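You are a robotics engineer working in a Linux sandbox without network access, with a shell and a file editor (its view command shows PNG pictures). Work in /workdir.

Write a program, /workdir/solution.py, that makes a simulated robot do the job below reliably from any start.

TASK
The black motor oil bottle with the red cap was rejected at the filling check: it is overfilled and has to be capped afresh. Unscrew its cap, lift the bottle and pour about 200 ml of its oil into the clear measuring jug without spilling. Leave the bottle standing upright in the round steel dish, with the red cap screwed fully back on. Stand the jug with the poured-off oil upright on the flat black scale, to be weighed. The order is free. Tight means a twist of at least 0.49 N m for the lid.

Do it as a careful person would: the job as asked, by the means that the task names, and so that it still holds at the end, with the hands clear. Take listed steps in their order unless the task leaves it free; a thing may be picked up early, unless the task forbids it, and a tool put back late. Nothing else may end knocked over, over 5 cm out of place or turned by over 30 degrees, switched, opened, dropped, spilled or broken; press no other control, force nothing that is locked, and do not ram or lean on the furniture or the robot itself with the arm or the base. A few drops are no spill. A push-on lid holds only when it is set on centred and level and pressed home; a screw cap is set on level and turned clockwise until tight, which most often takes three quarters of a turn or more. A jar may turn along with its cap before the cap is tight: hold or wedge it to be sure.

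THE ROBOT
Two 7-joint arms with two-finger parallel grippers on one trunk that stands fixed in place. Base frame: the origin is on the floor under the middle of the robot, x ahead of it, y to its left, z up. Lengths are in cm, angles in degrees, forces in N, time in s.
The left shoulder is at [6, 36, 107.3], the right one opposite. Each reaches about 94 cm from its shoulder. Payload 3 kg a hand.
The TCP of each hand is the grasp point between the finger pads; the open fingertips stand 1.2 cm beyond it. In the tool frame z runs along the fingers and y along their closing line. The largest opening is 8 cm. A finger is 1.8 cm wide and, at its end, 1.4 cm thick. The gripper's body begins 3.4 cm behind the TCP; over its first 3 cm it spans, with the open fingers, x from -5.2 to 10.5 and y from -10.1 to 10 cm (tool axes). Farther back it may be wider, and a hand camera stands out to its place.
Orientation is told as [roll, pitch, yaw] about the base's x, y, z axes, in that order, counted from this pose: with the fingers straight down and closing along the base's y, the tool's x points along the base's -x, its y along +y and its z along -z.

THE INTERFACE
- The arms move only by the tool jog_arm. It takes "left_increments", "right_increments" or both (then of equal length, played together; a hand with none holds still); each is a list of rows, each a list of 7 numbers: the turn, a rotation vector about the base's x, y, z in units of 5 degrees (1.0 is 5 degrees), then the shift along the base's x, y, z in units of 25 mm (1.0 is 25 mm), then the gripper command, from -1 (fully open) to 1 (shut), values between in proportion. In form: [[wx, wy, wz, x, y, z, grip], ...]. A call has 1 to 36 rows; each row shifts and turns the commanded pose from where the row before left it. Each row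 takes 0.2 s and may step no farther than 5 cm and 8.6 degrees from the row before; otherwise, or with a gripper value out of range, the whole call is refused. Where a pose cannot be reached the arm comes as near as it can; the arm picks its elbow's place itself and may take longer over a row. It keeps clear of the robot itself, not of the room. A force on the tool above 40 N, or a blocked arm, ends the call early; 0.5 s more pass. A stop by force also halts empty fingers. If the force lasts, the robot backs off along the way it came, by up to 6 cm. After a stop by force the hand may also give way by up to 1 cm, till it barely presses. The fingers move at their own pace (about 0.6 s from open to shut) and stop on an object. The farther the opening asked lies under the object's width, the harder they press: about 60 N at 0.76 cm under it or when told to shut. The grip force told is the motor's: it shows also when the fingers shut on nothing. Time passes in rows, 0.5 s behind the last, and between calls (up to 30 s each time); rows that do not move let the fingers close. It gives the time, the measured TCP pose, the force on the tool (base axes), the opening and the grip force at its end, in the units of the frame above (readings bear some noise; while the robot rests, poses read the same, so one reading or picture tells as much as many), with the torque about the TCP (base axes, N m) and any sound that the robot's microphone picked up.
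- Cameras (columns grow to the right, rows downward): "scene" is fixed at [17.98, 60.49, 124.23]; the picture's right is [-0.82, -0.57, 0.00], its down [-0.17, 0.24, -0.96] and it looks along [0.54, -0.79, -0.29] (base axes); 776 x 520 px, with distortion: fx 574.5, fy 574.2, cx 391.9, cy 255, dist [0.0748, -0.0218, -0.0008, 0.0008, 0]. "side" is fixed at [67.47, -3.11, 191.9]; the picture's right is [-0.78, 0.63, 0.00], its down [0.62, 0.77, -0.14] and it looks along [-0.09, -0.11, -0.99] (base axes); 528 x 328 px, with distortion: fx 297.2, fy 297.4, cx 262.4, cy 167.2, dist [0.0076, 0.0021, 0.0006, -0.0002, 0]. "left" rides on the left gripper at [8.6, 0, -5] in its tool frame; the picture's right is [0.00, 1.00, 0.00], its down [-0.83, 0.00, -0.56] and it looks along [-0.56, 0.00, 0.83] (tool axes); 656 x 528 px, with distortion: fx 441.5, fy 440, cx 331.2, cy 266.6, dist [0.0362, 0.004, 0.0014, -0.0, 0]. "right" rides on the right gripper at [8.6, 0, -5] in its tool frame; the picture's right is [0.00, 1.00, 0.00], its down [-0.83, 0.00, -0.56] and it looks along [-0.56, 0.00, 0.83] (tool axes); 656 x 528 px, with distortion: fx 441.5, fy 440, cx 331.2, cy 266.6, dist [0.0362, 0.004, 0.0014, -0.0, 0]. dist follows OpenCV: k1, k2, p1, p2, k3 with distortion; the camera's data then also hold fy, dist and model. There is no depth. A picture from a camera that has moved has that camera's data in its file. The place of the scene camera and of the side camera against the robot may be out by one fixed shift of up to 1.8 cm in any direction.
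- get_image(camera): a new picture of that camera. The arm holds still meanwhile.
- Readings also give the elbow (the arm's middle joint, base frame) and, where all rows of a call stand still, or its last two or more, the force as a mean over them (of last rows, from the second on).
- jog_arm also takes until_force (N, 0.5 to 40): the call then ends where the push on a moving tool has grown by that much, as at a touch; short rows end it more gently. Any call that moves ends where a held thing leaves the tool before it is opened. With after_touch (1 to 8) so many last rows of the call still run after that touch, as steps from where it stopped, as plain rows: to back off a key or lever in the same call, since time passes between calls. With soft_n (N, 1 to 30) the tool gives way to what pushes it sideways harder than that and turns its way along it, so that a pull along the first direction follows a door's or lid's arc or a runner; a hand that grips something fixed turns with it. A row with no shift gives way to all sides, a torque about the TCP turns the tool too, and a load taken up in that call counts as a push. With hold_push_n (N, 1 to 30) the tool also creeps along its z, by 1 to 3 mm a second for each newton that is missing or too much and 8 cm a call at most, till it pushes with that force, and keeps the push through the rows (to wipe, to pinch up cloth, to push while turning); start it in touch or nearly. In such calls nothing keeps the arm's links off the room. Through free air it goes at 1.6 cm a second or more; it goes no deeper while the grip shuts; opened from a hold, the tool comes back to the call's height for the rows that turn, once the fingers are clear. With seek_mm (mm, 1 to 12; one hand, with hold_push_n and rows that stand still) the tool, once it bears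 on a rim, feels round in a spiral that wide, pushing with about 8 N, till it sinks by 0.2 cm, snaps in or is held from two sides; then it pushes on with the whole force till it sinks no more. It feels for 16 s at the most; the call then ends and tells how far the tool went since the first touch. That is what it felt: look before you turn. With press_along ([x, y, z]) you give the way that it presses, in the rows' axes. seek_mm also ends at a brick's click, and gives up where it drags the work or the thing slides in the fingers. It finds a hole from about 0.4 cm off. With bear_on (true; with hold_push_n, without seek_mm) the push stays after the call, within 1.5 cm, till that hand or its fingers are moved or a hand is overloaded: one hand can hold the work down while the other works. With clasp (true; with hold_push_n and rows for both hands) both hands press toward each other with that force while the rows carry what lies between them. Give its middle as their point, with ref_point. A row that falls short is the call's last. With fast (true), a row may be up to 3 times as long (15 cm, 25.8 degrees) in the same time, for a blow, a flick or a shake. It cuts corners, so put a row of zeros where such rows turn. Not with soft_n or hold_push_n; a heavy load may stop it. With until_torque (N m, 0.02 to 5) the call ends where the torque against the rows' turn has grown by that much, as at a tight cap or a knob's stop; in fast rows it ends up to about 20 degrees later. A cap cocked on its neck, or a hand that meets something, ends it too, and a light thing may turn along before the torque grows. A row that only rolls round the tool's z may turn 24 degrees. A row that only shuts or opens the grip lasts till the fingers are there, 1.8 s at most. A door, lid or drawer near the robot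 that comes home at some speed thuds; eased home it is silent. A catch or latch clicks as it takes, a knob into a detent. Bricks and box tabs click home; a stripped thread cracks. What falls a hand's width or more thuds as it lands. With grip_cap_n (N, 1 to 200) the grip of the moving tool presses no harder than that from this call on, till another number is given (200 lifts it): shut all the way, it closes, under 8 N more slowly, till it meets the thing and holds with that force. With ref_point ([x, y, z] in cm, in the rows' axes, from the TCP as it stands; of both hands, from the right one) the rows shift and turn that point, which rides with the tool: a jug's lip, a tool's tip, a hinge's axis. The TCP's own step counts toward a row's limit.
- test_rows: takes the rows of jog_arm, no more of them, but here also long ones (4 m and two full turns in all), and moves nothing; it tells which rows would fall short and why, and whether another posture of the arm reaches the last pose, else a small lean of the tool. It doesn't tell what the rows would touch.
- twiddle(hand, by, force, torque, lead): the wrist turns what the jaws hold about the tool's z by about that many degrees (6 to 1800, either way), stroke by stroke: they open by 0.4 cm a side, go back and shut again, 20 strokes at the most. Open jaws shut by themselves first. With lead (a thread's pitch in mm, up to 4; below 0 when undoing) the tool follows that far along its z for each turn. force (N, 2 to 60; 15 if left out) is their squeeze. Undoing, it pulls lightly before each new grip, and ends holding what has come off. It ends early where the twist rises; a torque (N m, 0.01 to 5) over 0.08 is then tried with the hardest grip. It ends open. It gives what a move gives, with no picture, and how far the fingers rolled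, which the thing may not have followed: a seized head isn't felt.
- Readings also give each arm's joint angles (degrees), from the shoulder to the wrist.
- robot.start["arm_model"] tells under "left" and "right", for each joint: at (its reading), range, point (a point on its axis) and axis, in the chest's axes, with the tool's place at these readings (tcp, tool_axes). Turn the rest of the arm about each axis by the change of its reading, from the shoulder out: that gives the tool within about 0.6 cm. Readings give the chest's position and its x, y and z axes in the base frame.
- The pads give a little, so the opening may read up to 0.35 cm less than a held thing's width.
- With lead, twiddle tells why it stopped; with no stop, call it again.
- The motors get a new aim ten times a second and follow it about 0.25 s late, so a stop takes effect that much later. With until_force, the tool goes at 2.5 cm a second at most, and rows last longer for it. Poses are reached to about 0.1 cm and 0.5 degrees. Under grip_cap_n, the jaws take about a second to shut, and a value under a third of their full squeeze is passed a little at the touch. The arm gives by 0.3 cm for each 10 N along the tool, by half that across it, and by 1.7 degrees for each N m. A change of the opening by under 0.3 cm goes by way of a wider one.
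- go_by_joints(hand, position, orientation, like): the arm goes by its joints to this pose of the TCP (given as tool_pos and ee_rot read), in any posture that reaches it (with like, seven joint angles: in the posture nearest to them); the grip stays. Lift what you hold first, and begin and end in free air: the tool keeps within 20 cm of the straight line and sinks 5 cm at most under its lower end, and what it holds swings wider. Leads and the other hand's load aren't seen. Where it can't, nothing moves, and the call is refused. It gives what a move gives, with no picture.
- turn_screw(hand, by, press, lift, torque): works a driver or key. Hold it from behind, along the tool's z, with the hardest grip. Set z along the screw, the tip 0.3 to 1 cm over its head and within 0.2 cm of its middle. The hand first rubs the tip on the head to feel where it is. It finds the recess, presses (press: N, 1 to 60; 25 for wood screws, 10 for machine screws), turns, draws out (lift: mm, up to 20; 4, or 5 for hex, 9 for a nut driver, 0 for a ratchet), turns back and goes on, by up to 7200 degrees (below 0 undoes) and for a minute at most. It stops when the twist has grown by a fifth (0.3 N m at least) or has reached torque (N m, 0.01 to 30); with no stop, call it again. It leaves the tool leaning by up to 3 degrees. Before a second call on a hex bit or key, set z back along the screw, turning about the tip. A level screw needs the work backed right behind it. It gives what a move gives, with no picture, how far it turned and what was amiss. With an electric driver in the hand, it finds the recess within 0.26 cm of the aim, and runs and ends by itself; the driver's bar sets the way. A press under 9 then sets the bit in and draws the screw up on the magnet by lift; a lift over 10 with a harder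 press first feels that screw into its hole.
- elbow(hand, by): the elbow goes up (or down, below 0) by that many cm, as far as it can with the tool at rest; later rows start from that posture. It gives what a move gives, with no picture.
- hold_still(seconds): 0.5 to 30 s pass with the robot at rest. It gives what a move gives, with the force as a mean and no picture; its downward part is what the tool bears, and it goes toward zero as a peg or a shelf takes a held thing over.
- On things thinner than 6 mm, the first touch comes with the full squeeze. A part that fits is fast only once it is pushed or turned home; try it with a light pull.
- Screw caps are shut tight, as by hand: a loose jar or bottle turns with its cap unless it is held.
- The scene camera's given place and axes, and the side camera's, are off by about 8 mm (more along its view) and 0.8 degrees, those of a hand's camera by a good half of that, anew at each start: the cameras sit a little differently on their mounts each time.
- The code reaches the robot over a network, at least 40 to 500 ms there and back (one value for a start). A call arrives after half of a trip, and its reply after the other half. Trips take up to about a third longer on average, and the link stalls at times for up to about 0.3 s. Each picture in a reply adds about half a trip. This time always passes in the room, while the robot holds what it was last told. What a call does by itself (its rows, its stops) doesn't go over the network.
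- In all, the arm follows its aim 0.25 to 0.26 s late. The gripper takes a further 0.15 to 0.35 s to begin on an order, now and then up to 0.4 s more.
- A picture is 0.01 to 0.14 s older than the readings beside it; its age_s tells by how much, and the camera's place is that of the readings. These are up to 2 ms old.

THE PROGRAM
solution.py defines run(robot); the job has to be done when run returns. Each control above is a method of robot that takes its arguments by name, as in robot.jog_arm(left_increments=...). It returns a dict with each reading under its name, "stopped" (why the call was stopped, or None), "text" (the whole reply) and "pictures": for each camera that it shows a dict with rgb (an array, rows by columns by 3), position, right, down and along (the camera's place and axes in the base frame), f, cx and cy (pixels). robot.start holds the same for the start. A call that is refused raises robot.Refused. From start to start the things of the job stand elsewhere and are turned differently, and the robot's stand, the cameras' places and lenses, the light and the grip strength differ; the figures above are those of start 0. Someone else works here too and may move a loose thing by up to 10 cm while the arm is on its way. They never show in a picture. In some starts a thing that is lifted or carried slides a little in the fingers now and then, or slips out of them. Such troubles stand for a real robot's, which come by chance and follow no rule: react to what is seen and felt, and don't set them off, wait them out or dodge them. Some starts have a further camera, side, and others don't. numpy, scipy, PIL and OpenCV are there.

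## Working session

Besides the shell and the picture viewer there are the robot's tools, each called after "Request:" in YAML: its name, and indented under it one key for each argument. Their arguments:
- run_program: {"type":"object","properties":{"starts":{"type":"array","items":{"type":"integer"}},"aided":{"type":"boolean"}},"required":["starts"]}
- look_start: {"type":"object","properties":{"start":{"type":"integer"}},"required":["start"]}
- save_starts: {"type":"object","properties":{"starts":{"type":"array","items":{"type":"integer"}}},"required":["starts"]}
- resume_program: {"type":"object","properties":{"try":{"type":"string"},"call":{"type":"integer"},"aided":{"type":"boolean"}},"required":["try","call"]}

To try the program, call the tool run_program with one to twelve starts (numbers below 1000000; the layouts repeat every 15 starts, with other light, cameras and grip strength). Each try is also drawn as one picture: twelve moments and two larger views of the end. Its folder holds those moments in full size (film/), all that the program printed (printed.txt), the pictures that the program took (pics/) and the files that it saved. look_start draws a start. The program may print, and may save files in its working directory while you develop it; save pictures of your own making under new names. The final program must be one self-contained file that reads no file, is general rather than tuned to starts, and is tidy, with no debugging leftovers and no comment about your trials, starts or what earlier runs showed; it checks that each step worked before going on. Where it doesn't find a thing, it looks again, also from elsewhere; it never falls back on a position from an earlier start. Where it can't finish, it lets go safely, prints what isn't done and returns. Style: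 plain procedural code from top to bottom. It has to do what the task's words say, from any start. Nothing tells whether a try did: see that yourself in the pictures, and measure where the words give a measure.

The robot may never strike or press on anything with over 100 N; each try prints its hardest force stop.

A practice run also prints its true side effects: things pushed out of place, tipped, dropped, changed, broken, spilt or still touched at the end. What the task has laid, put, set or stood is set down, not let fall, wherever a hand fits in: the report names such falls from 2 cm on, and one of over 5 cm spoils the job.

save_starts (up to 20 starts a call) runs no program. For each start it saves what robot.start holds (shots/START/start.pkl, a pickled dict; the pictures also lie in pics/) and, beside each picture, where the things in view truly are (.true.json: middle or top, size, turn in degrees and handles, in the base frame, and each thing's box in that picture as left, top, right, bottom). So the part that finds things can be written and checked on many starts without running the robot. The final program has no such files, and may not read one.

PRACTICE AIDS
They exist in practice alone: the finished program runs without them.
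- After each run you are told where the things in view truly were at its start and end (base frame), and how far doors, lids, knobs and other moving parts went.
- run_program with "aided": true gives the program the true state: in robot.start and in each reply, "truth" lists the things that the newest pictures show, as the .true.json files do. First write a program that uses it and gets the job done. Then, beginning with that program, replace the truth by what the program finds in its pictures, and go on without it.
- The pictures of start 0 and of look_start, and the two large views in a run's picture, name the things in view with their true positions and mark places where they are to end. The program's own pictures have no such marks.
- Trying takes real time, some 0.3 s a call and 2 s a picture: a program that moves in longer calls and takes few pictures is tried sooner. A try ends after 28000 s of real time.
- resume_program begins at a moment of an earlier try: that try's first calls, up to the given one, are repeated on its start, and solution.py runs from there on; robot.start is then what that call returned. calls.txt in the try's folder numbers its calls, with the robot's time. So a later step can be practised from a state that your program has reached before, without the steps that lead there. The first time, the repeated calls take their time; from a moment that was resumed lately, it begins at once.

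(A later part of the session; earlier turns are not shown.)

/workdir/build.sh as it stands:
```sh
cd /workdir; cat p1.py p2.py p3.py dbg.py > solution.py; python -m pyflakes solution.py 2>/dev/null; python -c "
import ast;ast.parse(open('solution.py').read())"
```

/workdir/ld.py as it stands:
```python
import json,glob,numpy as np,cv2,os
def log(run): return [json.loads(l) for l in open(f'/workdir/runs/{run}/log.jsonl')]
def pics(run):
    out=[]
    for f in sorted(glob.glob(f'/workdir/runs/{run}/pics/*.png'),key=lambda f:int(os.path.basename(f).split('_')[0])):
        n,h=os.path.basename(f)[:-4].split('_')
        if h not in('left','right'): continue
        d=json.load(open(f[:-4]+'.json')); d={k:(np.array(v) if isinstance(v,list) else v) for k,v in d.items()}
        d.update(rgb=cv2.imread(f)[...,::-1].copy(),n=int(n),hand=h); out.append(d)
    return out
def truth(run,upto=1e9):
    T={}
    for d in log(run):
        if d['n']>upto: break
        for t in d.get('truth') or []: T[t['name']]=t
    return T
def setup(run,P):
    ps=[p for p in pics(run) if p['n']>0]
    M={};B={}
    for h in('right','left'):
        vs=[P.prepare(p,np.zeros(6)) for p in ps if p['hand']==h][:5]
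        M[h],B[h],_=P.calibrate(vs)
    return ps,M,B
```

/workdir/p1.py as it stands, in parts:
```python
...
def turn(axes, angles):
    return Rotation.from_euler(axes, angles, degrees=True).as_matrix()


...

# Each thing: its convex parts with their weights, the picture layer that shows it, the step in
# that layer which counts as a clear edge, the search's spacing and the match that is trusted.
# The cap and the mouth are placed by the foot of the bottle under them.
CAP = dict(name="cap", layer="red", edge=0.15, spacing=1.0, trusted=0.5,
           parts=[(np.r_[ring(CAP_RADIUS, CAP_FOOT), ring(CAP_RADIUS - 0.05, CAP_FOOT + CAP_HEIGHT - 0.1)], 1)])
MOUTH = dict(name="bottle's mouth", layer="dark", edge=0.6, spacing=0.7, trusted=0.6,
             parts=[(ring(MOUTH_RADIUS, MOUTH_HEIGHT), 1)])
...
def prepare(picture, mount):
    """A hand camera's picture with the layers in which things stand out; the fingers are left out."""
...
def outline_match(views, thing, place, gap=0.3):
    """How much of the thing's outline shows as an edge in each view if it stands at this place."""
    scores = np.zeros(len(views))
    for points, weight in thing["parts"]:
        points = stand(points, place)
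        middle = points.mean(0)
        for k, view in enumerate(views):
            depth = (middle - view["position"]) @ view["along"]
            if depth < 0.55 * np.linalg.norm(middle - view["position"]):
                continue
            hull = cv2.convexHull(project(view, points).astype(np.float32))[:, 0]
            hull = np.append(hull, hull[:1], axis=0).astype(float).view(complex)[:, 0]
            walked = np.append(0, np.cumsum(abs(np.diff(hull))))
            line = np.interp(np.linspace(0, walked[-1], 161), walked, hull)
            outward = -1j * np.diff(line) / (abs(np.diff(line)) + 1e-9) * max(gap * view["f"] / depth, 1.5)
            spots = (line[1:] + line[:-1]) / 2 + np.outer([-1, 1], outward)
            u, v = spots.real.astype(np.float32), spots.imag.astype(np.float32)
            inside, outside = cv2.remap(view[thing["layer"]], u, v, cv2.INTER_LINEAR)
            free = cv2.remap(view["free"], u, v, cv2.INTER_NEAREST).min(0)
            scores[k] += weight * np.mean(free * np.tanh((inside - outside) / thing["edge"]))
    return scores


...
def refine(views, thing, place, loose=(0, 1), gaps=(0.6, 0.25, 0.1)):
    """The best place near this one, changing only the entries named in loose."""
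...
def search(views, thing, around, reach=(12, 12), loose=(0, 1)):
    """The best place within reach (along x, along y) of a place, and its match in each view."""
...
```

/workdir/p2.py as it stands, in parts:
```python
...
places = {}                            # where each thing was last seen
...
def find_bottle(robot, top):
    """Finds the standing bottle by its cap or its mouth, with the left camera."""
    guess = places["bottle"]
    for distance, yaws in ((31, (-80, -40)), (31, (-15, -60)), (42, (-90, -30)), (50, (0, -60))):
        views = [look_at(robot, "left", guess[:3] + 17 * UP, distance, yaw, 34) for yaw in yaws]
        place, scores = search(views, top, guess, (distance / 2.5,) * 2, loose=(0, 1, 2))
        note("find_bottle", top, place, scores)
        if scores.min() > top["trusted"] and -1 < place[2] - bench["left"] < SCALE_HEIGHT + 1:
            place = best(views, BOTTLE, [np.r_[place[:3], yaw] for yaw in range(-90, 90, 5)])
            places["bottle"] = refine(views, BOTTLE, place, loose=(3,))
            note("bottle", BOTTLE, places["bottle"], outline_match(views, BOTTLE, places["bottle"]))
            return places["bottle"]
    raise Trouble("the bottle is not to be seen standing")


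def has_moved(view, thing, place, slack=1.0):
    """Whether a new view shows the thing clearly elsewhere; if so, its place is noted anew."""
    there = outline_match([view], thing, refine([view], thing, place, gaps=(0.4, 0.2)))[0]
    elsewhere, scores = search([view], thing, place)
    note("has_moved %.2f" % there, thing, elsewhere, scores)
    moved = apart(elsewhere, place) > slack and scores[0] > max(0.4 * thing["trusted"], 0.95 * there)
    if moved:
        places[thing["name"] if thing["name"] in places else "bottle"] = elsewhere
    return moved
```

Request:
run_program:
  starts: [20,21,22,23,24,25,26,27,28,29,30,31]
  aided: true

```text
start 20: the program ran to its end; ended at 379 s after 201 calls; force stops 0; side effects: oil bottle/cap is still touched; picture: runs/011_start20/film.png
truly, at the start (base frame, cm): motor oil bottle middle [72.0, 5.0, 92.9], turned 0.0 degrees; measuring jug middle [72.0, -28.8, 87.2], turned 110.0 degrees; parts dish top [65.5, 46.4, 81.4], turned -78.0 degrees; parts scale pan top [71.8, 5.0, 81.8], turned -90.0 degrees; lid middle [72.0, 5.0, 103.3], turned 0.0 degrees
truly, at the end (base frame, cm): motor oil bottle middle [71.3, 4.6, 92.9], turned -1.0 degrees; measuring jug middle [72.0, -28.8, 87.2], turned 110.0 degrees; parts dish top [65.5, 46.4, 81.4], turned -78.0 degrees; parts scale pan top [71.8, 5.0, 81.8], turned -90.0 degrees; lid middle [55.1, 31.8, 119.8], turned 0.0 degrees; steel parts dish middle [65.5, 46.4, 82.1], turned -78.0 degrees
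truly, parts that move: parts scale tare button slides from 0 (shut) to 2 (open) mm: -0 at the start, -0 to -0 on the way, -0 at the end; battery pack latch turns from 0 (shut) to 14 (open) degrees: -0 at the start, -0 to -0 on the way, -0 at the end
Trying to screw the cap back on: the bottle is not to be seen standing.
Trying to screw the cap back on: the bottle is not to be seen standing.
Trying to screw the cap back on: the bottle is not to be seen standing.
Trying to screw the cap back on: the bottle is not to be seen standing.
Not done: screw the cap back on, stand the bottle in the dish, stand the jug on the scale.
CLOCK 901 379.2

start 21: the program ran to its end; ended at 332 s after 206 calls; force stops 0; side effects: oil bottle/cap is still touched; picture: runs/011_start21/film.png
truly, at the start (base frame, cm): motor oil bottle middle [77.0, 5.0, 92.9], turned 0.0 degrees; measuring jug middle [72.4, -25.2, 87.2], turned 86.0 degrees; parts dish top [76.9, 24.3, 81.4], turned 90.0 degrees; parts scale pan top [76.8, 5.0, 81.8], turned -90.0 degrees; lid middle [77.0, 5.0, 103.3], turned 0.0 degrees; parts scale tare button middle [66.4, -0.5, 81.9], slid to -0.0 (shut 0.0, open 0.2)
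truly, at the end (base frame, cm): motor oil bottle middle [73.9, 5.9, 92.9], turned 0.0 degrees; measuring jug middle [72.4, -25.2, 87.2], turned 86.0 degrees; parts dish top [76.9, 24.3, 81.4], turned 90.0 degrees; parts scale pan top [76.8, 5.0, 81.8], turned -90.0 degrees; lid middle [54.9, 31.8, 119.6], turned 0.0 degrees
truly, parts that move: parts scale tare button slides from 0 (shut) to 2 (open) mm: -0 at the start, -0 to -0 on the way, -0 at the end; crankshaft turns from 0 (shut) to 360 (open) degrees: 0 at the start, 0 to 0 on the way, 0 at the end; engine spark plug turns from 0 (shut) to 360 (open) degrees: 0 at the start, 0 to 0 on the way, 0 at the end; battery pack latch turns from 0 (shut) to 14 (open) degrees: -0 at the start, -0 to -0 on the way, -0 at the end
Trying to screw the cap back on: the bottle is not to be seen standing.
Trying to screw the cap back on: the bottle is not to be seen standing.
Trying to screw the cap back on: the bottle is not to be seen standing.
Trying to screw the cap back on: the bottle is not to be seen standing.
Not done: screw the cap back on, stand the bottle in the dish, stand the jug on the scale.
CLOCK 855 332.1

start 22: the program ran to its end; ended at 351 s after 206 calls; force stops 0; side effects: oil bottle/cap is still touched; picture: runs/011_start22/film.png
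truly, at the start (base frame, cm): motor oil bottle middle [77.0, 0.0, 92.9], turned 0.0 degrees; measuring jug middle [74.7, -49.5, 87.2], turned -124.0 degrees; parts dish top [74.3, 20.5, 81.4], turned -109.0 degrees; parts scale pan top [76.8, 0.0, 81.8], turned -90.0 degrees; lid middle [77.0, 0.0, 103.3], turned 0.0 degrees
truly, at the end (base frame, cm): motor oil bottle middle [71.3, 2.1, 92.9], turned 0.0 degrees; measuring jug middle [74.7, -49.5, 87.2], turned -124.0 degrees; parts dish top [74.3, 20.5, 81.4], turned -109.0 degrees; parts scale pan top [76.8, 0.0, 81.8], turned -90.0 degrees; lid middle [55.0, 31.9, 120.0], turned 0.0 degrees; steel parts dish middle [74.3, 20.5, 82.1], turned -109.0 degrees
truly, parts that move: parts scale tare button slides from 0 (shut) to 2 (open) mm: -0 at the start, -0 to -0 on the way, -0 at the end; battery pack latch turns from 0 (shut) to 14 (open) degrees: -0 at the start, -0 to -0 on the way, -0 at the end; rear axle turns from 0 (shut) to 360 (open) degrees: 0 at the start, 0 to 0 on the way, 0 at the end
Trying to screw the cap back on: the bottle is not to be seen standing.
Trying to screw the cap back on: the bottle is not to be seen standing.
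Trying to screw the cap back on: the bottle is not to be seen standing.
Trying to screw the cap back on: the bottle is not to be seen standing.
Not done: screw the cap back on, stand the bottle in the dish, stand the jug on the scale.
CLOCK 866 351.1

start 23: the program ran to its end; ended at 408 s after 206 calls; force stops 0; side effects: oil bottle/cap is still touched; picture: runs/011_start23/film.png
truly, at the start (base frame, cm): motor oil bottle middle [72.0, 0.0, 92.9], turned 0.0 degrees; measuring jug middle [67.9, -28.1, 87.2], turned 95.0 degrees; parts dish top [67.6, 22.2, 81.4], turned 69.0 degrees; parts scale pan top [71.8, 0.0, 81.8], turned -90.0 degrees; lid middle [72.0, 0.0, 103.3], turned 0.0 degrees; steel parts dish middle [67.6, 22.2, 82.1], turned 69.0 degrees
truly, at the end (base frame, cm): motor oil bottle middle [70.5, 0.2, 92.9], turned 1.0 degrees; measuring jug middle [67.9, -28.1, 87.2], turned 95.0 degrees; parts dish top [67.6, 22.2, 81.4], turned 69.0 degrees; parts scale pan top [71.8, 0.0, 81.8], turned -90.0 degrees; lid middle [55.1, 31.9, 119.8], turned 0.0 degrees; steel parts dish middle [67.6, 22.2, 82.1], turned 69.0 degrees
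truly, parts that move: parts scale tare button slides from 0 (shut) to 2 (open) mm: -0 at the start, -0 to -0 on the way, -0 at the end; battery pack latch turns from 0 (shut) to 14 (open) degrees: -0 at the start, -0 to -0 on the way, -0 at the end
Trying to screw the cap back on: the bottle is not to be seen standing.
Trying to screw the cap back on: the bottle is not to be seen standing.
Trying to screw the cap back on: the bottle is not to be seen standing.
Trying to screw the cap back on: the bottle is not to be seen standing.
Not done: screw the cap back on, stand the bottle in the dish, stand the jug on the scale.
CLOCK 956 408.1

start 24: the program ran to its end; ended at 349 s after 201 calls; force stops 0; side effects: oil bottle/cap is still touched; picture: runs/011_start24/film.png
truly, at the start (base frame, cm): motor oil bottle middle [67.0, 5.0, 92.9], turned 0.0 degrees; measuring jug middle [60.5, -43.6, 87.2], turned -11.0 degrees; parts dish top [64.0, 32.2, 81.4], turned -88.0 degrees; parts scale pan top [66.8, 5.0, 81.8], turned -90.0 degrees; lid middle [67.0, 5.0, 103.3], turned 0.0 degrees
truly, at the end (base frame, cm): motor oil bottle middle [67.0, 4.7, 92.9], turned -1.0 degrees; measuring jug middle [60.5, -43.6, 87.2], turned -11.0 degrees; parts scale pan top [66.8, 5.0, 81.8], turned -90.0 degrees; lid middle [55.0, 31.9, 119.8], turned -157.0 degrees; steel parts dish middle [64.0, 32.2, 82.1], turned -88.0 degrees
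truly, parts that move: battery pack latch turns from 0 (shut) to 14 (open) degrees: -0 at the start, -0 to -0 on the way, -0 at the end; parts scale tare button slides from 0 (shut) to 2 (open) mm: -0 at the start, -0 to -0 on the way, -0 at the end
Trying to screw the cap back on: the bottle is not to be seen standing.
Trying to screw the cap back on: the bottle is not to be seen standing.
Trying to screw the cap back on: the bottle is not to be seen standing.
Trying to screw the cap back on: the bottle is not to be seen standing.
Not done: screw the cap back on, stand the bottle in the dish, stand the jug on the scale.
CLOCK 907 348.6

start 25: the program ran to its end; ended at 367 s after 201 calls; force stops 0; side effects: oil bottle/cap is still touched; picture: runs/011_start25/film.png
truly, at the start (base frame, cm): motor oil bottle middle [72.0, 5.0, 92.9], turned 0.0 degrees; measuring jug middle [68.9, -33.9, 87.2], turned -2.0 degrees; parts dish top [72.3, 24.0, 81.4], turned -102.0 degrees; parts scale pan top [71.8, 5.0, 81.8], turned -90.0 degrees; lid middle [72.0, 5.0, 103.3], turned 0.0 degrees; steel parts dish middle [72.3, 24.0, 82.1], turned -102.0 degrees; parts scale middle [70.0, 5.0, 80.9], turned -90.0 degrees
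truly, at the end (base frame, cm): motor oil bottle middle [71.4, 4.5, 92.9], turned 0.0 degrees; measuring jug middle [68.9, -33.9, 87.2], turned -2.0 degrees; parts dish top [72.3, 24.0, 81.4], turned -102.0 degrees; parts scale pan top [71.8, 5.0, 81.8], turned -90.0 degrees; lid middle [55.1, 31.9, 119.8], turned 0.0 degrees; steel parts dish middle [72.3, 24.0, 82.1], turned -102.0 degrees
truly, parts that move: crankshaft turns from 0 (shut) to 360 (open) degrees: 0 at the start, 0 to 0 on the way, 0 at the end; parts scale tare button slides from 0 (shut) to 2 (open) mm: -0 at the start, -0 to -0 on the way, -0 at the end; battery pack latch turns from 0 (shut) to 14 (open) degrees: -0 at the start, -0 to -0 on the way, -0 at the end
Trying to screw the cap back on: the bottle is not to be seen standing.
Trying to screw the cap back on: the bottle is not to be seen standing.
Trying to screw the cap back on: the bottle is not to be seen standing.
Trying to screw the cap back on: the bottle is not to be seen standing.
Not done: screw the cap back on, stand the bottle in the dish, stand the jug on the scale.
CLOCK 903 366.6

start 26: the program ran to its end; ended at 385 s after 201 calls; force stops 0; side effects: oil bottle/cap is still touched; picture: runs/011_start26/film.png
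truly, at the start (base frame, cm): motor oil bottle middle [72.0, 5.0, 92.9], turned 0.0 degrees; measuring jug middle [66.8, -40.5, 87.2], turned 88.0 degrees; parts dish top [63.4, 38.3, 81.4], turned -96.0 degrees; parts scale pan top [71.8, 5.0, 81.8], turned -90.0 degrees; lid middle [72.0, 5.0, 103.3], turned 0.0 degrees; steel parts dish middle [63.4, 38.3, 82.1], turned -96.0 degrees; parts scale tare button middle [61.4, -0.5, 81.9], slid to -0.0 (shut 0.0, open 0.2); parts scale middle [70.0, 5.0, 80.9], turned -90.0 degrees
truly, at the end (base frame, cm): motor oil bottle middle [71.3, 4.6, 92.9], turned 0.0 degrees; measuring jug middle [66.8, -40.5, 87.2], turned 88.0 degrees; parts dish top [63.4, 38.3, 81.4], turned -96.0 degrees; parts scale pan top [71.8, 5.0, 81.8], turned -90.0 degrees; lid middle [55.1, 31.9, 119.6], turned -1.0 degrees; steel parts dish middle [63.4, 38.3, 82.1], turned -96.0 degrees
truly, parts that move: parts scale tare button slides from 0 (shut) to 2 (open) mm: -0 at the start, -0 to -0 on the way, -0 at the end; engine spark plug turns from 0 (shut) to 360 (open) degrees: 0 at the start, 0 to 0 on the way, 0 at the end; battery pack latch turns from 0 (shut) to 14 (open) degrees: -0 at the start, -0 to -0 on the way, -0 at the end
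Trying to screw the cap back on: the bottle is not to be seen standing.
Trying to screw the cap back on: the bottle is not to be seen standing.
Trying to screw the cap back on: the bottle is not to be seen standing.
Trying to screw the cap back on: the bottle is not to be seen standing.
Not done: screw the cap back on, stand the bottle in the dish, stand the jug on the scale.
CLOCK 918 384.5

start 27: the program ran to its end; ended at 362 s after 215 calls; force stops 0; side effects: oil bottle/cap is still touched; picture: runs/011_start27/film.png
truly, at the start (base frame, cm): motor oil bottle middle [77.0, 5.0, 92.9], turned 0.0 degrees; measuring jug middle [76.3, -19.7, 87.2], turned -42.0 degrees; parts dish top [70.0, 53.8, 81.4], turned -119.0 degrees; parts scale pan top [76.8, 5.0, 81.8], turned -90.0 degrees; lid middle [77.0, 5.0, 103.3], turned 0.0 degrees; parts scale tare button middle [66.4, -0.5, 81.9], slid to -0.0 (shut 0.0, open 0.2)
truly, at the end (base frame, cm): motor oil bottle middle [73.3, 5.8, 92.9], turned 0.0 degrees; measuring jug middle [76.3, -19.7, 87.2], turned -42.0 degrees; parts dish top [70.0, 53.8, 81.4], turned -119.0 degrees; parts scale pan top [76.8, 5.0, 81.8], turned -90.0 degrees; lid middle [54.7, 31.9, 120.0], turned 0.0 degrees
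truly, parts that move: parts scale tare button slides from 0 (shut) to 2 (open) mm: -0 at the start, -0 to -0 on the way, -0 at the end; battery pack latch turns from 0 (shut) to 14 (open) degrees: -0 at the start, -0 to -0 on the way, -0 at the end
Trying to screw the cap back on: the bottle is not to be seen standing.
Trying to screw the cap back on: the bottle is not to be seen standing.
Trying to screw the cap back on: the bottle is not to be seen standing.
Trying to screw the cap back on: the bottle is not to be seen standing.
Not done: screw the cap back on, stand the bottle in the dish, stand the jug on the scale.
CLOCK 909 361.6

start 28: the program ran to its end; ended at 318 s after 201 calls; force stops 0; side effects: oil bottle/cap is still touched; picture: runs/011_start28/film.png
truly, at the start (base frame, cm): motor oil bottle middle [72.0, 5.0, 92.9], turned 0.0 degrees; measuring jug middle [68.7, -26.4, 87.2], turned 121.0 degrees; parts dish top [67.0, 27.8, 81.4], turned -145.0 degrees; parts scale pan top [71.8, 5.0, 81.8], turned -90.0 degrees; lid middle [72.0, 5.0, 103.3], turned 0.0 degrees
truly, at the end (base frame, cm): motor oil bottle middle [71.8, 4.6, 92.9], turned 0.0 degrees; measuring jug middle [68.7, -26.4, 87.2], turned 121.0 degrees; parts dish top [67.0, 27.8, 81.4], turned -145.0 degrees; parts scale pan top [71.8, 5.0, 81.8], turned -90.0 degrees; lid middle [55.0, 31.9, 119.7], turned 171.0 degrees; steel parts dish middle [67.0, 27.8, 82.1], turned -145.0 degrees
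truly, parts that move: crankshaft turns from 0 (shut) to 360 (open) degrees: 0 at the start, 0 to 0 on the way, 0 at the end; engine spark plug turns from 0 (shut) to 360 (open) degrees: 0 at the start, 0 to 0 on the way, 0 at the end; parts scale tare button slides from 0 (shut) to 2 (open) mm: -0 at the start, -0 to -0 on the way, -0 at the end; battery pack latch turns from 0 (shut) to 14 (open) degrees: -0 at the start, -0 to -0 on the way, -0 at the end
Trying to screw the cap back on: the bottle is not to be seen standing.
Trying to screw the cap back on: the bottle is not to be seen standing.
Trying to screw the cap back on: the bottle is not to be seen standing.
Trying to screw the cap back on: the bottle is not to be seen standing.
Not done: screw the cap back on, stand the bottle in the dish, stand the jug on the scale.
CLOCK 789 317.5

start 29: the program ran to its end; ended at 329 s after 206 calls; force stops 0; side effects: oil bottle/cap is still touched; picture: runs/011_start29/film.png
truly, at the start (base frame, cm): motor oil bottle middle [72.0, 0.0, 92.9], turned 0.0 degrees; measuring jug middle [65.2, -44.8, 87.2], turned 149.0 degrees; parts dish top [70.9, 21.9, 81.4], turned 135.0 degrees; parts scale pan top [71.8, 0.0, 81.8], turned -90.0 degrees; lid middle [72.0, 0.0, 103.3], turned 0.0 degrees; steel parts dish middle [70.9, 21.9, 82.1], turned 135.0 degrees; parts scale middle [70.0, 0.0, 80.9], turned -90.0 degrees; parts scale tare button middle [61.4, -5.5, 81.9], slid to -0.0 (shut 0.0, open 0.2)
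truly, at the end (base frame, cm): motor oil bottle middle [70.9, 0.1, 92.9], turned -1.0 degrees; measuring jug middle [65.2, -44.8, 87.2], turned 149.0 degrees; parts dish top [70.9, 21.9, 81.4], turned 135.0 degrees; parts scale pan top [71.8, 0.0, 81.8], turned -90.0 degrees; lid middle [55.1, 32.0, 119.8], turned 0.0 degrees; steel parts dish middle [70.9, 21.9, 82.1], turned 135.0 degrees
truly, parts that move: parts scale tare button slides from 0 (shut) to 2 (open) mm: -0 at the start, -0 to -0 on the way, -0 at the end; crankshaft turns from 0 (shut) to 360 (open) degrees: 0 at the start, 0 to 0 on the way, 0 at the end; battery pack latch turns from 0 (shut) to 14 (open) degrees: -0 at the start, -0 to -0 on the way, -0 at the end
Trying to screw the cap back on: the bottle is not to be seen standing.
Trying to screw the cap back on: the bottle is not to be seen standing.
Trying to screw the cap back on: the bottle is not to be seen standing.
Trying to screw the cap back on: the bottle is not to be seen standing.
Not done: screw the cap back on, stand the bottle in the dish, stand the jug on the scale.
CLOCK 892 329.4

start 30: the program ran to its end; ended at 360 s after 206 calls; force stops 0; side effects: oil bottle/cap is still touched; picture: runs/011_start30/film.png
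truly, at the start (base frame, cm): motor oil bottle middle [72.0, 0.0, 92.9], turned 0.0 degrees; measuring jug middle [70.4, -39.4, 87.2], turned -102.0 degrees; parts dish top [73.5, 19.6, 81.4], turned 114.0 degrees; parts scale pan top [71.8, 0.0, 81.8], turned -90.0 degrees; lid middle [72.0, 0.0, 103.3], turned 0.0 degrees; parts scale tare button middle [61.4, -5.5, 81.9], slid to -0.0 (shut 0.0, open 0.2)
truly, at the end (base frame, cm): motor oil bottle middle [70.4, 0.1, 92.9], turned -1.0 degrees; measuring jug middle [70.4, -39.4, 87.2], turned -102.0 degrees; parts dish top [73.5, 19.6, 81.4], turned 114.0 degrees; parts scale pan top [71.8, 0.0, 81.8], turned -90.0 degrees; lid middle [55.0, 32.0, 119.9], turned 0.0 degrees; steel parts dish middle [73.5, 19.6, 82.1], turned 114.0 degrees
truly, parts that move: parts scale tare button slides from 0 (shut) to 2 (open) mm: -0 at the start, -0 to -0 on the way, -0 at the end; battery pack latch turns from 0 (shut) to 14 (open) degrees: -0 at the start, -0 to -0 on the way, -0 at the end
Trying to screw the cap back on: the bottle is not to be seen standing.
Trying to screw the cap back on: the bottle is not to be seen standing.
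Trying to screw the cap back on: the bottle is not to be seen standing.
Trying to screw the cap back on: the bottle is not to be seen standing.
Not done: screw the cap back on, stand the bottle in the dish, stand the jug on the scale.
CLOCK 908 360.2

start 31: the program ran to its end; ended at 343 s after 201 calls; force stops 0; side effects: oil bottle/cap is still touched; picture: runs/011_start31/film.png
truly, at the start (base frame, cm): motor oil bottle middle [72.0, 10.0, 92.9], turned 0.0 degrees; measuring jug middle [64.7, -36.0, 87.2], turned 72.0 degrees; parts dish top [65.7, 30.5, 81.4], turned 175.0 degrees; parts scale pan top [71.8, 10.0, 81.8], turned -90.0 degrees; lid middle [72.0, 10.0, 103.3], turned 0.0 degrees
truly, at the end (base frame, cm): motor oil bottle middle [71.6, 9.4, 92.9], turned 0.0 degrees; measuring jug middle [64.7, -36.0, 87.2], turned 72.0 degrees; parts dish top [65.7, 30.5, 81.4], turned 175.0 degrees; parts scale pan top [71.8, 10.0, 81.8], turned -90.0 degrees; lid middle [55.1, 31.8, 119.8], turned 0.0 degrees; steel parts dish middle [65.7, 30.5, 82.1], turned 175.0 degrees
truly, parts that move: crankshaft turns from 0 (shut) to 360 (open) degrees: 0 at the start, 0 to 0 on the way, 0 at the end; engine spark plug turns from 0 (shut) to 360 (open) degrees: 0 at the start, 0 to 0 on the way, 0 at the end; parts scale tare button slides from 0 (shut) to 2 (open) mm: -0 at the start, -0 to -0 on the way, -0 at the end; battery pack latch turns from 0 (shut) to 14 (open) degrees: -0 at the start, -0 to -0 on the way, -0 at the end
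Trying to screw the cap back on: the bottle is not to be seen standing.
Trying to screw the cap back on: the bottle is not to be seen standing.
Trying to screw the cap back on: the bottle is not to be seen standing.
Trying to screw the cap back on: the bottle is not to be seen standing.
Not done: screw the cap back on, stand the bottle in the dish, stand the jug on the scale.
CLOCK 877 343.1
```

```bash
cd /workdir; grep -h "mouth" runs/011_start2[0-2]/notes.txt | head -4; grep -H -E "MOVED|SOUND" runs/011_start*/notes.txt | cut -c6-150 | head -40; python - <<'E'
import ld,cv2,numpy as np
ims=[]
for s in (20,21,22):
    ps=[p for p in ld.pics(f'011_start{s}') if p['hand']=='left'][-8:]
    ims.append(np.hstack([p['rgb'][190:370,240:420,::-1] for p in ps]))
cv2.imwrite('v/a.png',np.vstack(ims))
E
```

```text
t224 find_bottle bottle's mouth [71.35  4.73 81.8   0.  ] [0.63 0.41]
t232 find_bottle bottle's mouth [71.36  4.67 81.67  0.  ] [0.34 0.46]
t240 find_bottle bottle's mouth [71.36  4.62 81.9   0.  ] [0.74 0.43]
t249 find_bottle bottle's mouth [71.31  4.69 81.95  0.  ] [0.36 0.51]
011_start20/notes.txt:      [90 t209] MOVED motor oil bottle right [0.67 0.04 2.91] yaw 0.0 tilt 3 [-0.32 -0.06  0.15]
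011_start20/notes.txt:      [92 t214] MOVED motor oil bottle right [0.53 0.06 2.52] yaw -1.0 tilt 0 [-0.15  0.02 -0.39]
011_start22/notes.txt:      [97 t209] MOVED motor oil bottle right [0.03 0.03 2.42] yaw 0.0 tilt 0 [-0.65  0.02 -0.58]
011_start25/notes.txt:      [67 t150] MOVED motor oil bottle right [0.62 0.02 2.95] yaw -1.0 tilt 4 [-0.37  0.04  0.16]
011_start25/notes.txt:      [68 t156] MOVED motor oil bottle right [ 0.28 -0.03  3.18] yaw -26.0 tilt 55 [-0.34 -0.05  0.23]
011_start25/notes.txt:      [92 t210] MOVED motor oil bottle right [-0.15 -0.08  2.42] yaw 0.0 tilt 0 [-0.43 -0.04 -0.76]
011_start26/notes.txt:      [68 t162] MOVED motor oil bottle right [ 0.19 -0.02  3.  ] yaw -34.0 tilt 55 [-0.57 -0.05  0.2 ]
011_start26/notes.txt:      [92 t218] MOVED motor oil bottle right [-0.23 -0.04  2.52] yaw 0.0 tilt 0 [-0.42 -0.02 -0.48]
011_start27/notes.txt:      [61 t100] MOVED lid right [11.29 -0.12  3.43] yaw 0.0 tilt 2 [-0.13 -0.02  0.57]
011_start27/notes.txt:      [81 t165] MOVED motor oil bottle right [ 0.58 -0.04  3.  ] yaw 0.0 tilt 5 [-0.44  0.    0.12]
011_start27/notes.txt:      [82 t170] MOVED motor oil bottle right [0.18 0.07 3.19] yaw -12.0 tilt 55 [-0.41  0.11  0.19]
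011_start27/notes.txt:      [106 t219] MOVED motor oil bottle right [-0.39 -0.01  2.52] yaw 0.0 tilt 0 [-0.56 -0.08 -0.67]
011_start30/notes.txt:      [73 t159] MOVED motor oil bottle right [0.58 0.06 3.25] yaw -32.0 tilt 55 [-0.44 -0.02  0.2 ]
011_start30/notes.txt:      [94 t204] MOVED motor oil bottle right [ 0.23 -0.02  3.33] yaw 0.0 tilt 8 [-0.35 -0.08  0.08]
011_start30/notes.txt:      [97 t212] MOVED motor oil bottle right [-0.24  0.06  2.49] yaw -1.0 tilt 0 [-0.47  0.08 -0.84]
011_start31/notes.txt:      [92 t201] MOVED motor oil bottle right [0.57 0.06 2.76] yaw 0.0 tilt 0 [-0.47  0.02 -0.23]
```

View /workdir/v/a.png

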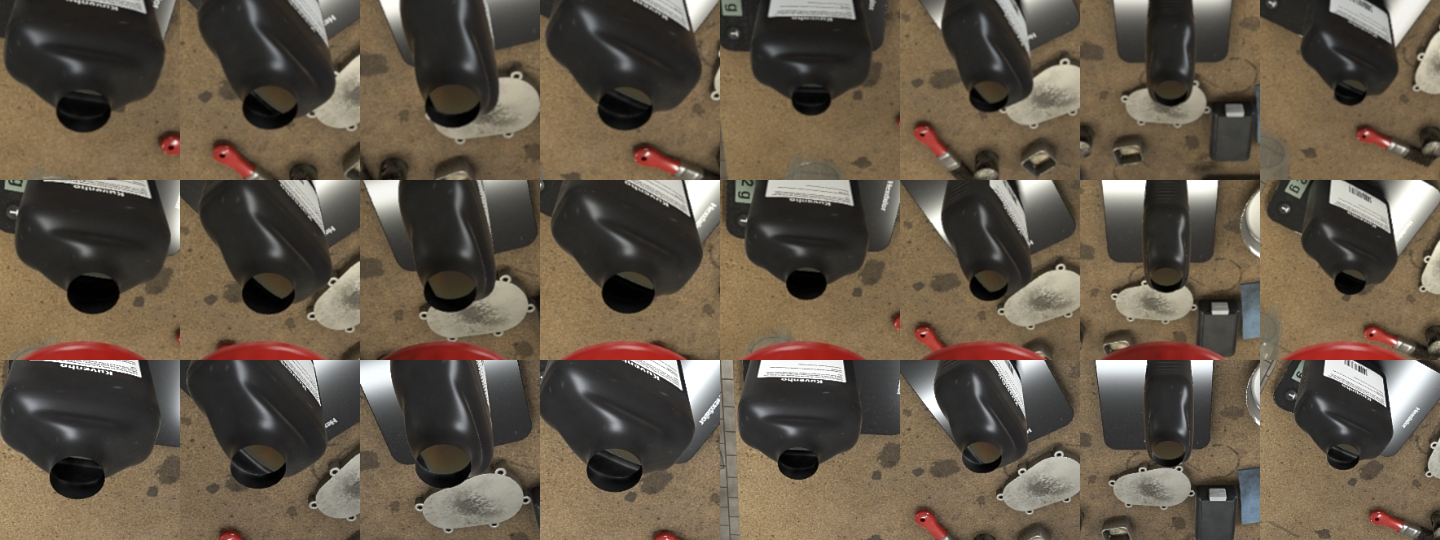

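```bash
cd /workdir; cat > t10.py <<'E'
import ld,p1 as P,numpy as np,cv2,pickle,os
np.set_printoptions(precision=2,suppress=True,linewidth=160)
def prep(p,m,k):
    v=P.prepare(p,m); v['dark']=v['dark']-k*v['grey']; return v
for run in [f'011_start{s}' for s in range(20,32,2)]+['010_start3','010_start9']:
    f=f'v/M_{run}.pkl'
    if not os.path.exists(f): pickle.dump(ld.setup(run,P)[1:],open(f,'wb'))
    M,B=pickle.load(open(f,'rb'))
    ps=[p for p in ld.pics(run) if p['hand']=='left'][-8:]
    T=ld.truth(run)['motor oil bottle']; g=np.r_[T['centre'][:2],81.8,0]
    for k,e in ((0,.6),(4,.4),(5.5,.4)):
        vs=[prep(p,M['left'],k) for p in ps]
        th=dict(P.MOUTH,edge=e)
        pl=P.refine(vs[:2],th,g,loose=(0,1,2))
        print(run,k,pl[:3]-g[:3],P.outline_match(vs,th,pl))
E
python t10.py; python - <<'E'
import ld,numpy as np,p1 as P
np.set_printoptions(precision=2,suppress=True,linewidth=160)
D=np.diag([-1.,1,-1])
for run in ('011_start30','011_start27','010_start3'):
    print(run); o=[]
    for d in ld.log(run):
        if d.get('right_opening',8)<6 and d['time_s']>95:
            for t in d['truth']:
                if t['name']=='motor oil bottle':
                    c=(np.array(t['centre'])-d['right_tool_pos'])@(P.turn('xyz',d['right_ee_rot'])@D)
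                    o.append('%d:%.0fs %.1f,%.1f'%(d['n'],d['time_s'],c[0],c[2]))
                    g=d['right_grasp_force']
    print(g,' | '.join(o[::2]))
E
```

```text
011_start20 0 [0.02 0.14 0.03] [0.64 0.39 0.33 0.43 0.66 0.37 0.31 0.4 ]
011_start20 4 [0.04 0.11 0.15] [0.67 0.81 0.78 0.59 0.72 0.8  0.67 0.58]
011_start20 5.5 [0.05 0.09 0.16] [0.54 0.76 0.81 0.56 0.68 0.82 0.76 0.65]
011_start22 0 [ 0.08 -0.    0.12] [0.88 0.4  0.37 0.55 0.92 0.39 0.24 0.48]
011_start22 4 [ 0.28  0.7  -0.14] [0.52 0.28 0.5  0.38 0.62 0.34 0.39 0.19]
011_start22 5.5 [ 0.25  0.74 -0.09] [0.51 0.28 0.58 0.37 0.59 0.35 0.38 0.16]
011_start24 0 [-0.03 -0.12  0.16] [0.99 0.5  0.37 0.6  0.98 0.43 0.35 0.59]
011_start24 4 [-0.09 -0.06  0.26] [0.99 0.84 0.71 0.68 1.   0.75 0.61 0.63]
011_start24 5.5 [-0.1  -0.04  0.25] [0.98 0.9  0.83 0.74 1.   0.84 0.69 0.66]
011_start26 0 [-0.01  0.08  0.26] [0.57 0.34 0.32 0.41 0.54 0.34 0.29 0.37]
011_start26 4 [-0.01  0.04  0.28] [0.61 0.71 0.67 0.53 0.55 0.7  0.57 0.47]
011_start26 5.5 [-0.02  0.02  0.29] [0.62 0.73 0.79 0.56 0.55 0.78 0.68 0.52]
011_start28 0 [ 0.16 -0.16  0.2 ] [0.98 0.49 0.38 0.7  0.98 0.43 0.32 0.65]
011_start28 4 [-0.02  1.07  1.55] [ 0.75  0.33 -0.08  0.57  0.85  0.24  0.28  0.59]
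011_start28 5.5 [ 0.39  0.18 -0.56] [0.66 0.56 0.59 0.6  0.49 0.64 0.69 0.45]
011_start30 0 [ 0.01 -0.06  0.26] [0.82 0.46 0.38 0.6  0.84 0.44 0.31 0.53]
011_start30 4 [0.57 1.27 0.03] [0.38 0.26 0.35 0.2  0.43 0.28 0.   0.23]
011_start30 5.5 [0.59 1.26 0.01] [0.37 0.29 0.38 0.2  0.4  0.34 0.05 0.21]
010_start3 0 [-0.01  0.19  0.07] [0.99 0.99 0.99 0.99 0.99 0.46 0.55 0.61]
010_start3 4 [-0.03  0.22  0.12] [0.98 0.99 0.99 0.99 1.   0.71 0.86 0.65]
010_start3 5.5 [-0.03  0.23  0.13] [0.94 0.96 0.95 0.95 0.99 0.71 0.91 0.66]
010_start9 0 [-0.04  0.02  0.21] [0.99 0.99 0.99 0.99 0.99 0.49 0.6  0.6 ]
010_start9 4 [-0.05  0.03  0.22] [1.   1.   1.   1.   1.   0.71 0.81 0.66]
010_start9 5.5 [-0.04  0.02  0.21] [0.98 0.98 0.98 0.99 0.99 0.71 0.88 0.69]
011_start30
61.8 57:96s 1.1,3.0 | 60:100s 1.1,3.0 | 62:102s 1.1,3.0 | 65:107s 1.1,3.0 | 67:143s 1.0,3.0 | 69:148s 1.0,3.0 | 71:151s 1.0,3.0 | 73:159s 0.6,3.2 | 75:166s 0.6,3.2 | 78:170s 0.6,3.1 | 80:173s 0.7,3.2 | 83:178s 0.6,3.2 | 85:181s 0.6,3.2 | 87:187s 0.6,3.2 | 89:193s 0.6,3.1 | 92:198s 0.6,3.1 | 94:204s 0.2,3.3 | 96:210s 0.3,3.3
011_start27
58.6 58:96s 1.0,2.9 | 60:98s 1.0,2.9 | 62:102s 0.9,2.9 | 64:106s 0.9,2.9 | 67:109s 0.9,2.9 | 70:113s 0.9,2.9 | 73:116s 0.9,2.9 | 75:153s 0.9,2.9 | 77:157s 0.9,2.9 | 79:161s 0.9,3.0 | 81:165s 0.6,3.0 | 83:174s 0.2,3.1 | 85:178s 0.2,3.2 | 88:182s 0.1,3.2 | 91:185s 0.2,3.2 | 93:189s 0.1,3.2 | 95:195s 0.2,3.2 | 97:200s 0.2,3.2 | 99:204s 0.2,3.2 | 102:208s 0.2,3.2 | 104:215s 0.2,3.2
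010_start3
67.9 61:123s 0.9,2.9 | 63:128s 0.9,2.9 | 65:131s 0.9,3.0 | 67:136s 1.0,3.0 | 69:143s 0.9,3.0 | 72:149s 0.9,3.0 | 74:154s 0.9,3.0 | 77:181s 0.9,3.0 | 79:185s 0.9,3.0 | 82:188s 0.9,3.0 | 84:192s 1.0,3.0 | 86:197s 1.0,3.0 | 88:201s 1.0,2.9 | 90:206s 0.9,3.0 | 92:210s 0.9,3.0 | 94:217s 0.9,3.0 | 96:223s 0.9,3.0 | 98:230s 0.9,2.9 | 100:236s 0.9,2.9 | 102:243s 0.9,2.9 | 104:249s 0.9,2.9 | 106:256s 0.9,3.0 | 108:260s 0.9,2.9 | 110:282s 0.9,2.9 | 112:284s 0.9,3.0 | 115:288s 0.9,3.0 | 117:290s 0.8,3.2 | 120:298s 0.8,3.2 | 122:302s 0.8,3.2 | 124:305s 0.7,3.2 | 126:329s 0.7,3.2 | 128:333s 0.7,3.1 | 131:336s 0.7,3.2 | 134:340s 0.8,3.2 | 137:344s 0.7,3.2 | 140:351s 0.7,3.2 | 142:354s 0.7,3.2 | 159:377s 0.9,3.0 | 161:380s 0.9,3.0 | 164:384s 0.9,3.0 | 167:388s 0.9,3.0 | 170:392s 0.9,3.0
```

```bash
cd /workdir; python - <<'E'
import re
p=open('p1.py').read()
p=re.sub(r'layer="(\w+)", edge=([\d.]+)',r'edges=dict(\1=\2)',p)
p=p.replace("edges=dict(dark=0.6)","edges=dict(dark=0.6, grey=-0.12)")
p=p.replace('''            inside, outside = cv2.remap(view[thing["layer"]], u, v, cv2.INTER_LINEAR)
            free = cv2.remap(view["free"], u, v, cv2.INTER_NEAREST).min(0)
            scores[k] += weight * np.mean(free * np.tanh((inside - outside) / thing["edge"]))
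''','''            steps = [np.subtract(*cv2.remap(view[layer], u, v, cv2.INTER_LINEAR)) / clear
                     for layer, clear in thing["edges"].items()]
            free = cv2.remap(view["free"], u, v, cv2.INTER_NEAREST).min(0)
            scores[k] += weight * np.mean(free * np.tanh(np.max(steps, axis=0)))
''')
p=p.replace('''# Each thing: its convex parts with their weights, the picture layer that shows it, the step in
# that layer which counts as a clear edge, the search's spacing and the match that is trusted.''','''# Each thing: its convex parts with their weights, the picture layers that show it with the step
# from outside to inside that counts as a clear edge, the search's spacing and the trusted match.''')
open('p1.py','w').write(p)
E
cat > t10.py <<'E'
import ld,p1 as P,numpy as np,cv2,pickle,os
np.set_printoptions(precision=2,suppress=True,linewidth=160)
for run in [f'011_start{s}' for s in range(20,32)]+['010_start3','010_start9']:
    f=f'v/M_{run}.pkl'
    if not os.path.exists(f): pickle.dump(ld.setup(run,P)[1:],open(f,'wb'))
    M,B=pickle.load(open(f,'rb'))
    ps=[p for p in ld.pics(run) if p['hand']=='left'][-8:]
    T=ld.truth(run)['motor oil bottle']; g=np.r_[T['centre'][:2],81.8,0]
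    vs=[P.prepare(p,M['left']) for p in ps]
    pl,sc=P.search(vs[:2],P.MOUTH,g+[3,2,0,0],loose=(0,1,2))
    o,so=P.search(vs[:2],P.MOUTH,g+[12,0,0,0],(7,12),loose=(0,1,2))
    print(run,pl[:3]-g[:3],P.outline_match(vs,P.MOUTH,pl),so)
E
python t10.py
```

```text
011_start20 [0.05 0.06 0.08] [0.75 0.93 0.91 0.82 0.76 0.91 0.81 0.8 ] [0.54 0.51]
011_start21 [-0.03  0.04  0.25] [0.9  0.95 0.9  0.88 0.89 0.92 0.8  0.85] [0.43 0.63]
011_start22 [0.05 0.05 0.09] [0.89 0.87 0.88 0.74 0.91 0.87 0.77 0.7 ] [0.35 0.6 ]
011_start23 [-0.06 -0.02  0.09] [0.76 0.95 0.92 0.83 0.76 0.92 0.84 0.82] [0.38 0.54]
011_start24 [-0.04 -0.06  0.1 ] [0.92 0.93 0.88 0.87 0.96 0.9  0.81 0.83] [0.45 0.48]
011_start25 [ 0.09 -0.01  0.2 ] [0.99 0.95 0.91 0.87 0.98 0.91 0.82 0.84] [0.4  0.56]
011_start26 [ 0.02 -0.03  0.25] [0.73 0.89 0.88 0.79 0.69 0.88 0.77 0.74] [0.26 0.71]
011_start27 [ 0.02 -0.04  0.04] [0.81 0.86 0.89 0.77 0.78 0.87 0.78 0.74] [0.39 0.63]
011_start28 [ 0.13 -0.05  0.18] [0.95 0.96 0.91 0.89 0.96 0.93 0.84 0.85] [0.42 0.52]
011_start29 [-0.06 -0.05  0.2 ] [0.99 0.95 0.91 0.88 0.98 0.92 0.84 0.84] [0.48 0.5 ]
011_start30 [-0.01 -0.03  0.19] [0.83 0.93 0.91 0.81 0.84 0.92 0.8  0.78] [0.4  0.61]
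011_start31 [-0.01  0.03  0.22] [0.98 0.96 0.91 0.89 0.97 0.93 0.83 0.87] [0.41 0.56]
010_start3 [-0.03  0.21  0.1 ] [0.99 0.99 0.99 0.99 0.99 0.85 0.93 0.84] [0.54 0.48]
010_start9 [-0.04  0.02  0.2 ] [0.99 0.99 0.99 0.99 0.99 0.84 0.92 0.84] [0.42 0.57]
```

```bash
cd /workdir; python - <<'E'
p=open('p1.py').read()
p=p.replace('spacing=0.7, trusted=0.6,','spacing=0.7, trusted=0.66,')
open('p1.py','w').write(p)
p=open('p2.py').read()
p=p.replace('''    if moved:
        places[thing["name"] if thing["name"] in places else "bottle"] = elsewhere
''','''    if moved and thing["name"] in places:
        places[thing["name"]] = elsewhere
''').replace('scores.min() > top["trusted"]','scores.mean() > top["trusted"]')
open('p2.py','w').write(p)
p=open('p3.py').read()
p=p.replace('scores.min() > top["trusted"]','scores.mean() > top["trusted"]')
open('p3.py','w').write(p)
E
grep -n "trusted=" p1.py; sed -i 's/spacing=1.0, trusted=0.5,/spacing=1.0, trusted=0.6,/' p1.py; grep -h -E "(find_bottle|sight) cap" runs/011_start*/notes.txt | awk '{print $2,$(NF-2),$(NF-1),$NF}' | tr '\n' ';'; sh build.sh
```

```text
59:CAP = dict(name="cap", edges=dict(red=0.15), spacing=1.0, trusted=0.5,
61:MOUTH = dict(name="bottle's mouth", edges=dict(dark=0.6, grey=-0.12), spacing=0.7, trusted=0.66,
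66:JUG = dict(name="jug", edges=dict(grey=0.04), spacing=1.5, trusted=0.45, yaws=np.arange(0, 360, 10),
70:DISH = dict(name="dish", edges=dict(grey=0.1), spacing=1.5, trusted=0.5,
72:SCALE = dict(name="scale", edges=dict(grey=0.15), spacing=2.0, trusted=0.4, yaws=np.arange(-45, 46, 5),
find_bottle -0.25] [0.98 0.91];sight 0.99] [0.6 0.93];find_bottle -0.27] [0.98 0.91];sight ] [0.63 0.87];find_bottle -0.26] [0.99 0.92];sight ] [0.67 0.88];find_bottle [0.98 0.9 ];sight ] [0.6 0.87];find_bottle -0.29] [0.99 0.91];sight 1.19] [0.63 0.94];find_bottle -0.41] [0.99 0.89];sight -0.77] [0.61 0.91];find_bottle [0.98 0.9 ];sight -1.15] [0.56 0.88];find_bottle -0.11] [0.98 0.91];sight ] [0.69 0.87];find_bottle -0.23] [0.99 0.91];sight 0.45] [0.58 0.91];find_bottle -0.13] [0.99 0.92];sight ] [0.61 0.91];find_bottle -0.33] [0.99 0.91];sight [0.63 0.9 ];find_bottle [0.99 0.9 ];sight ] [0.59 0.91];
```

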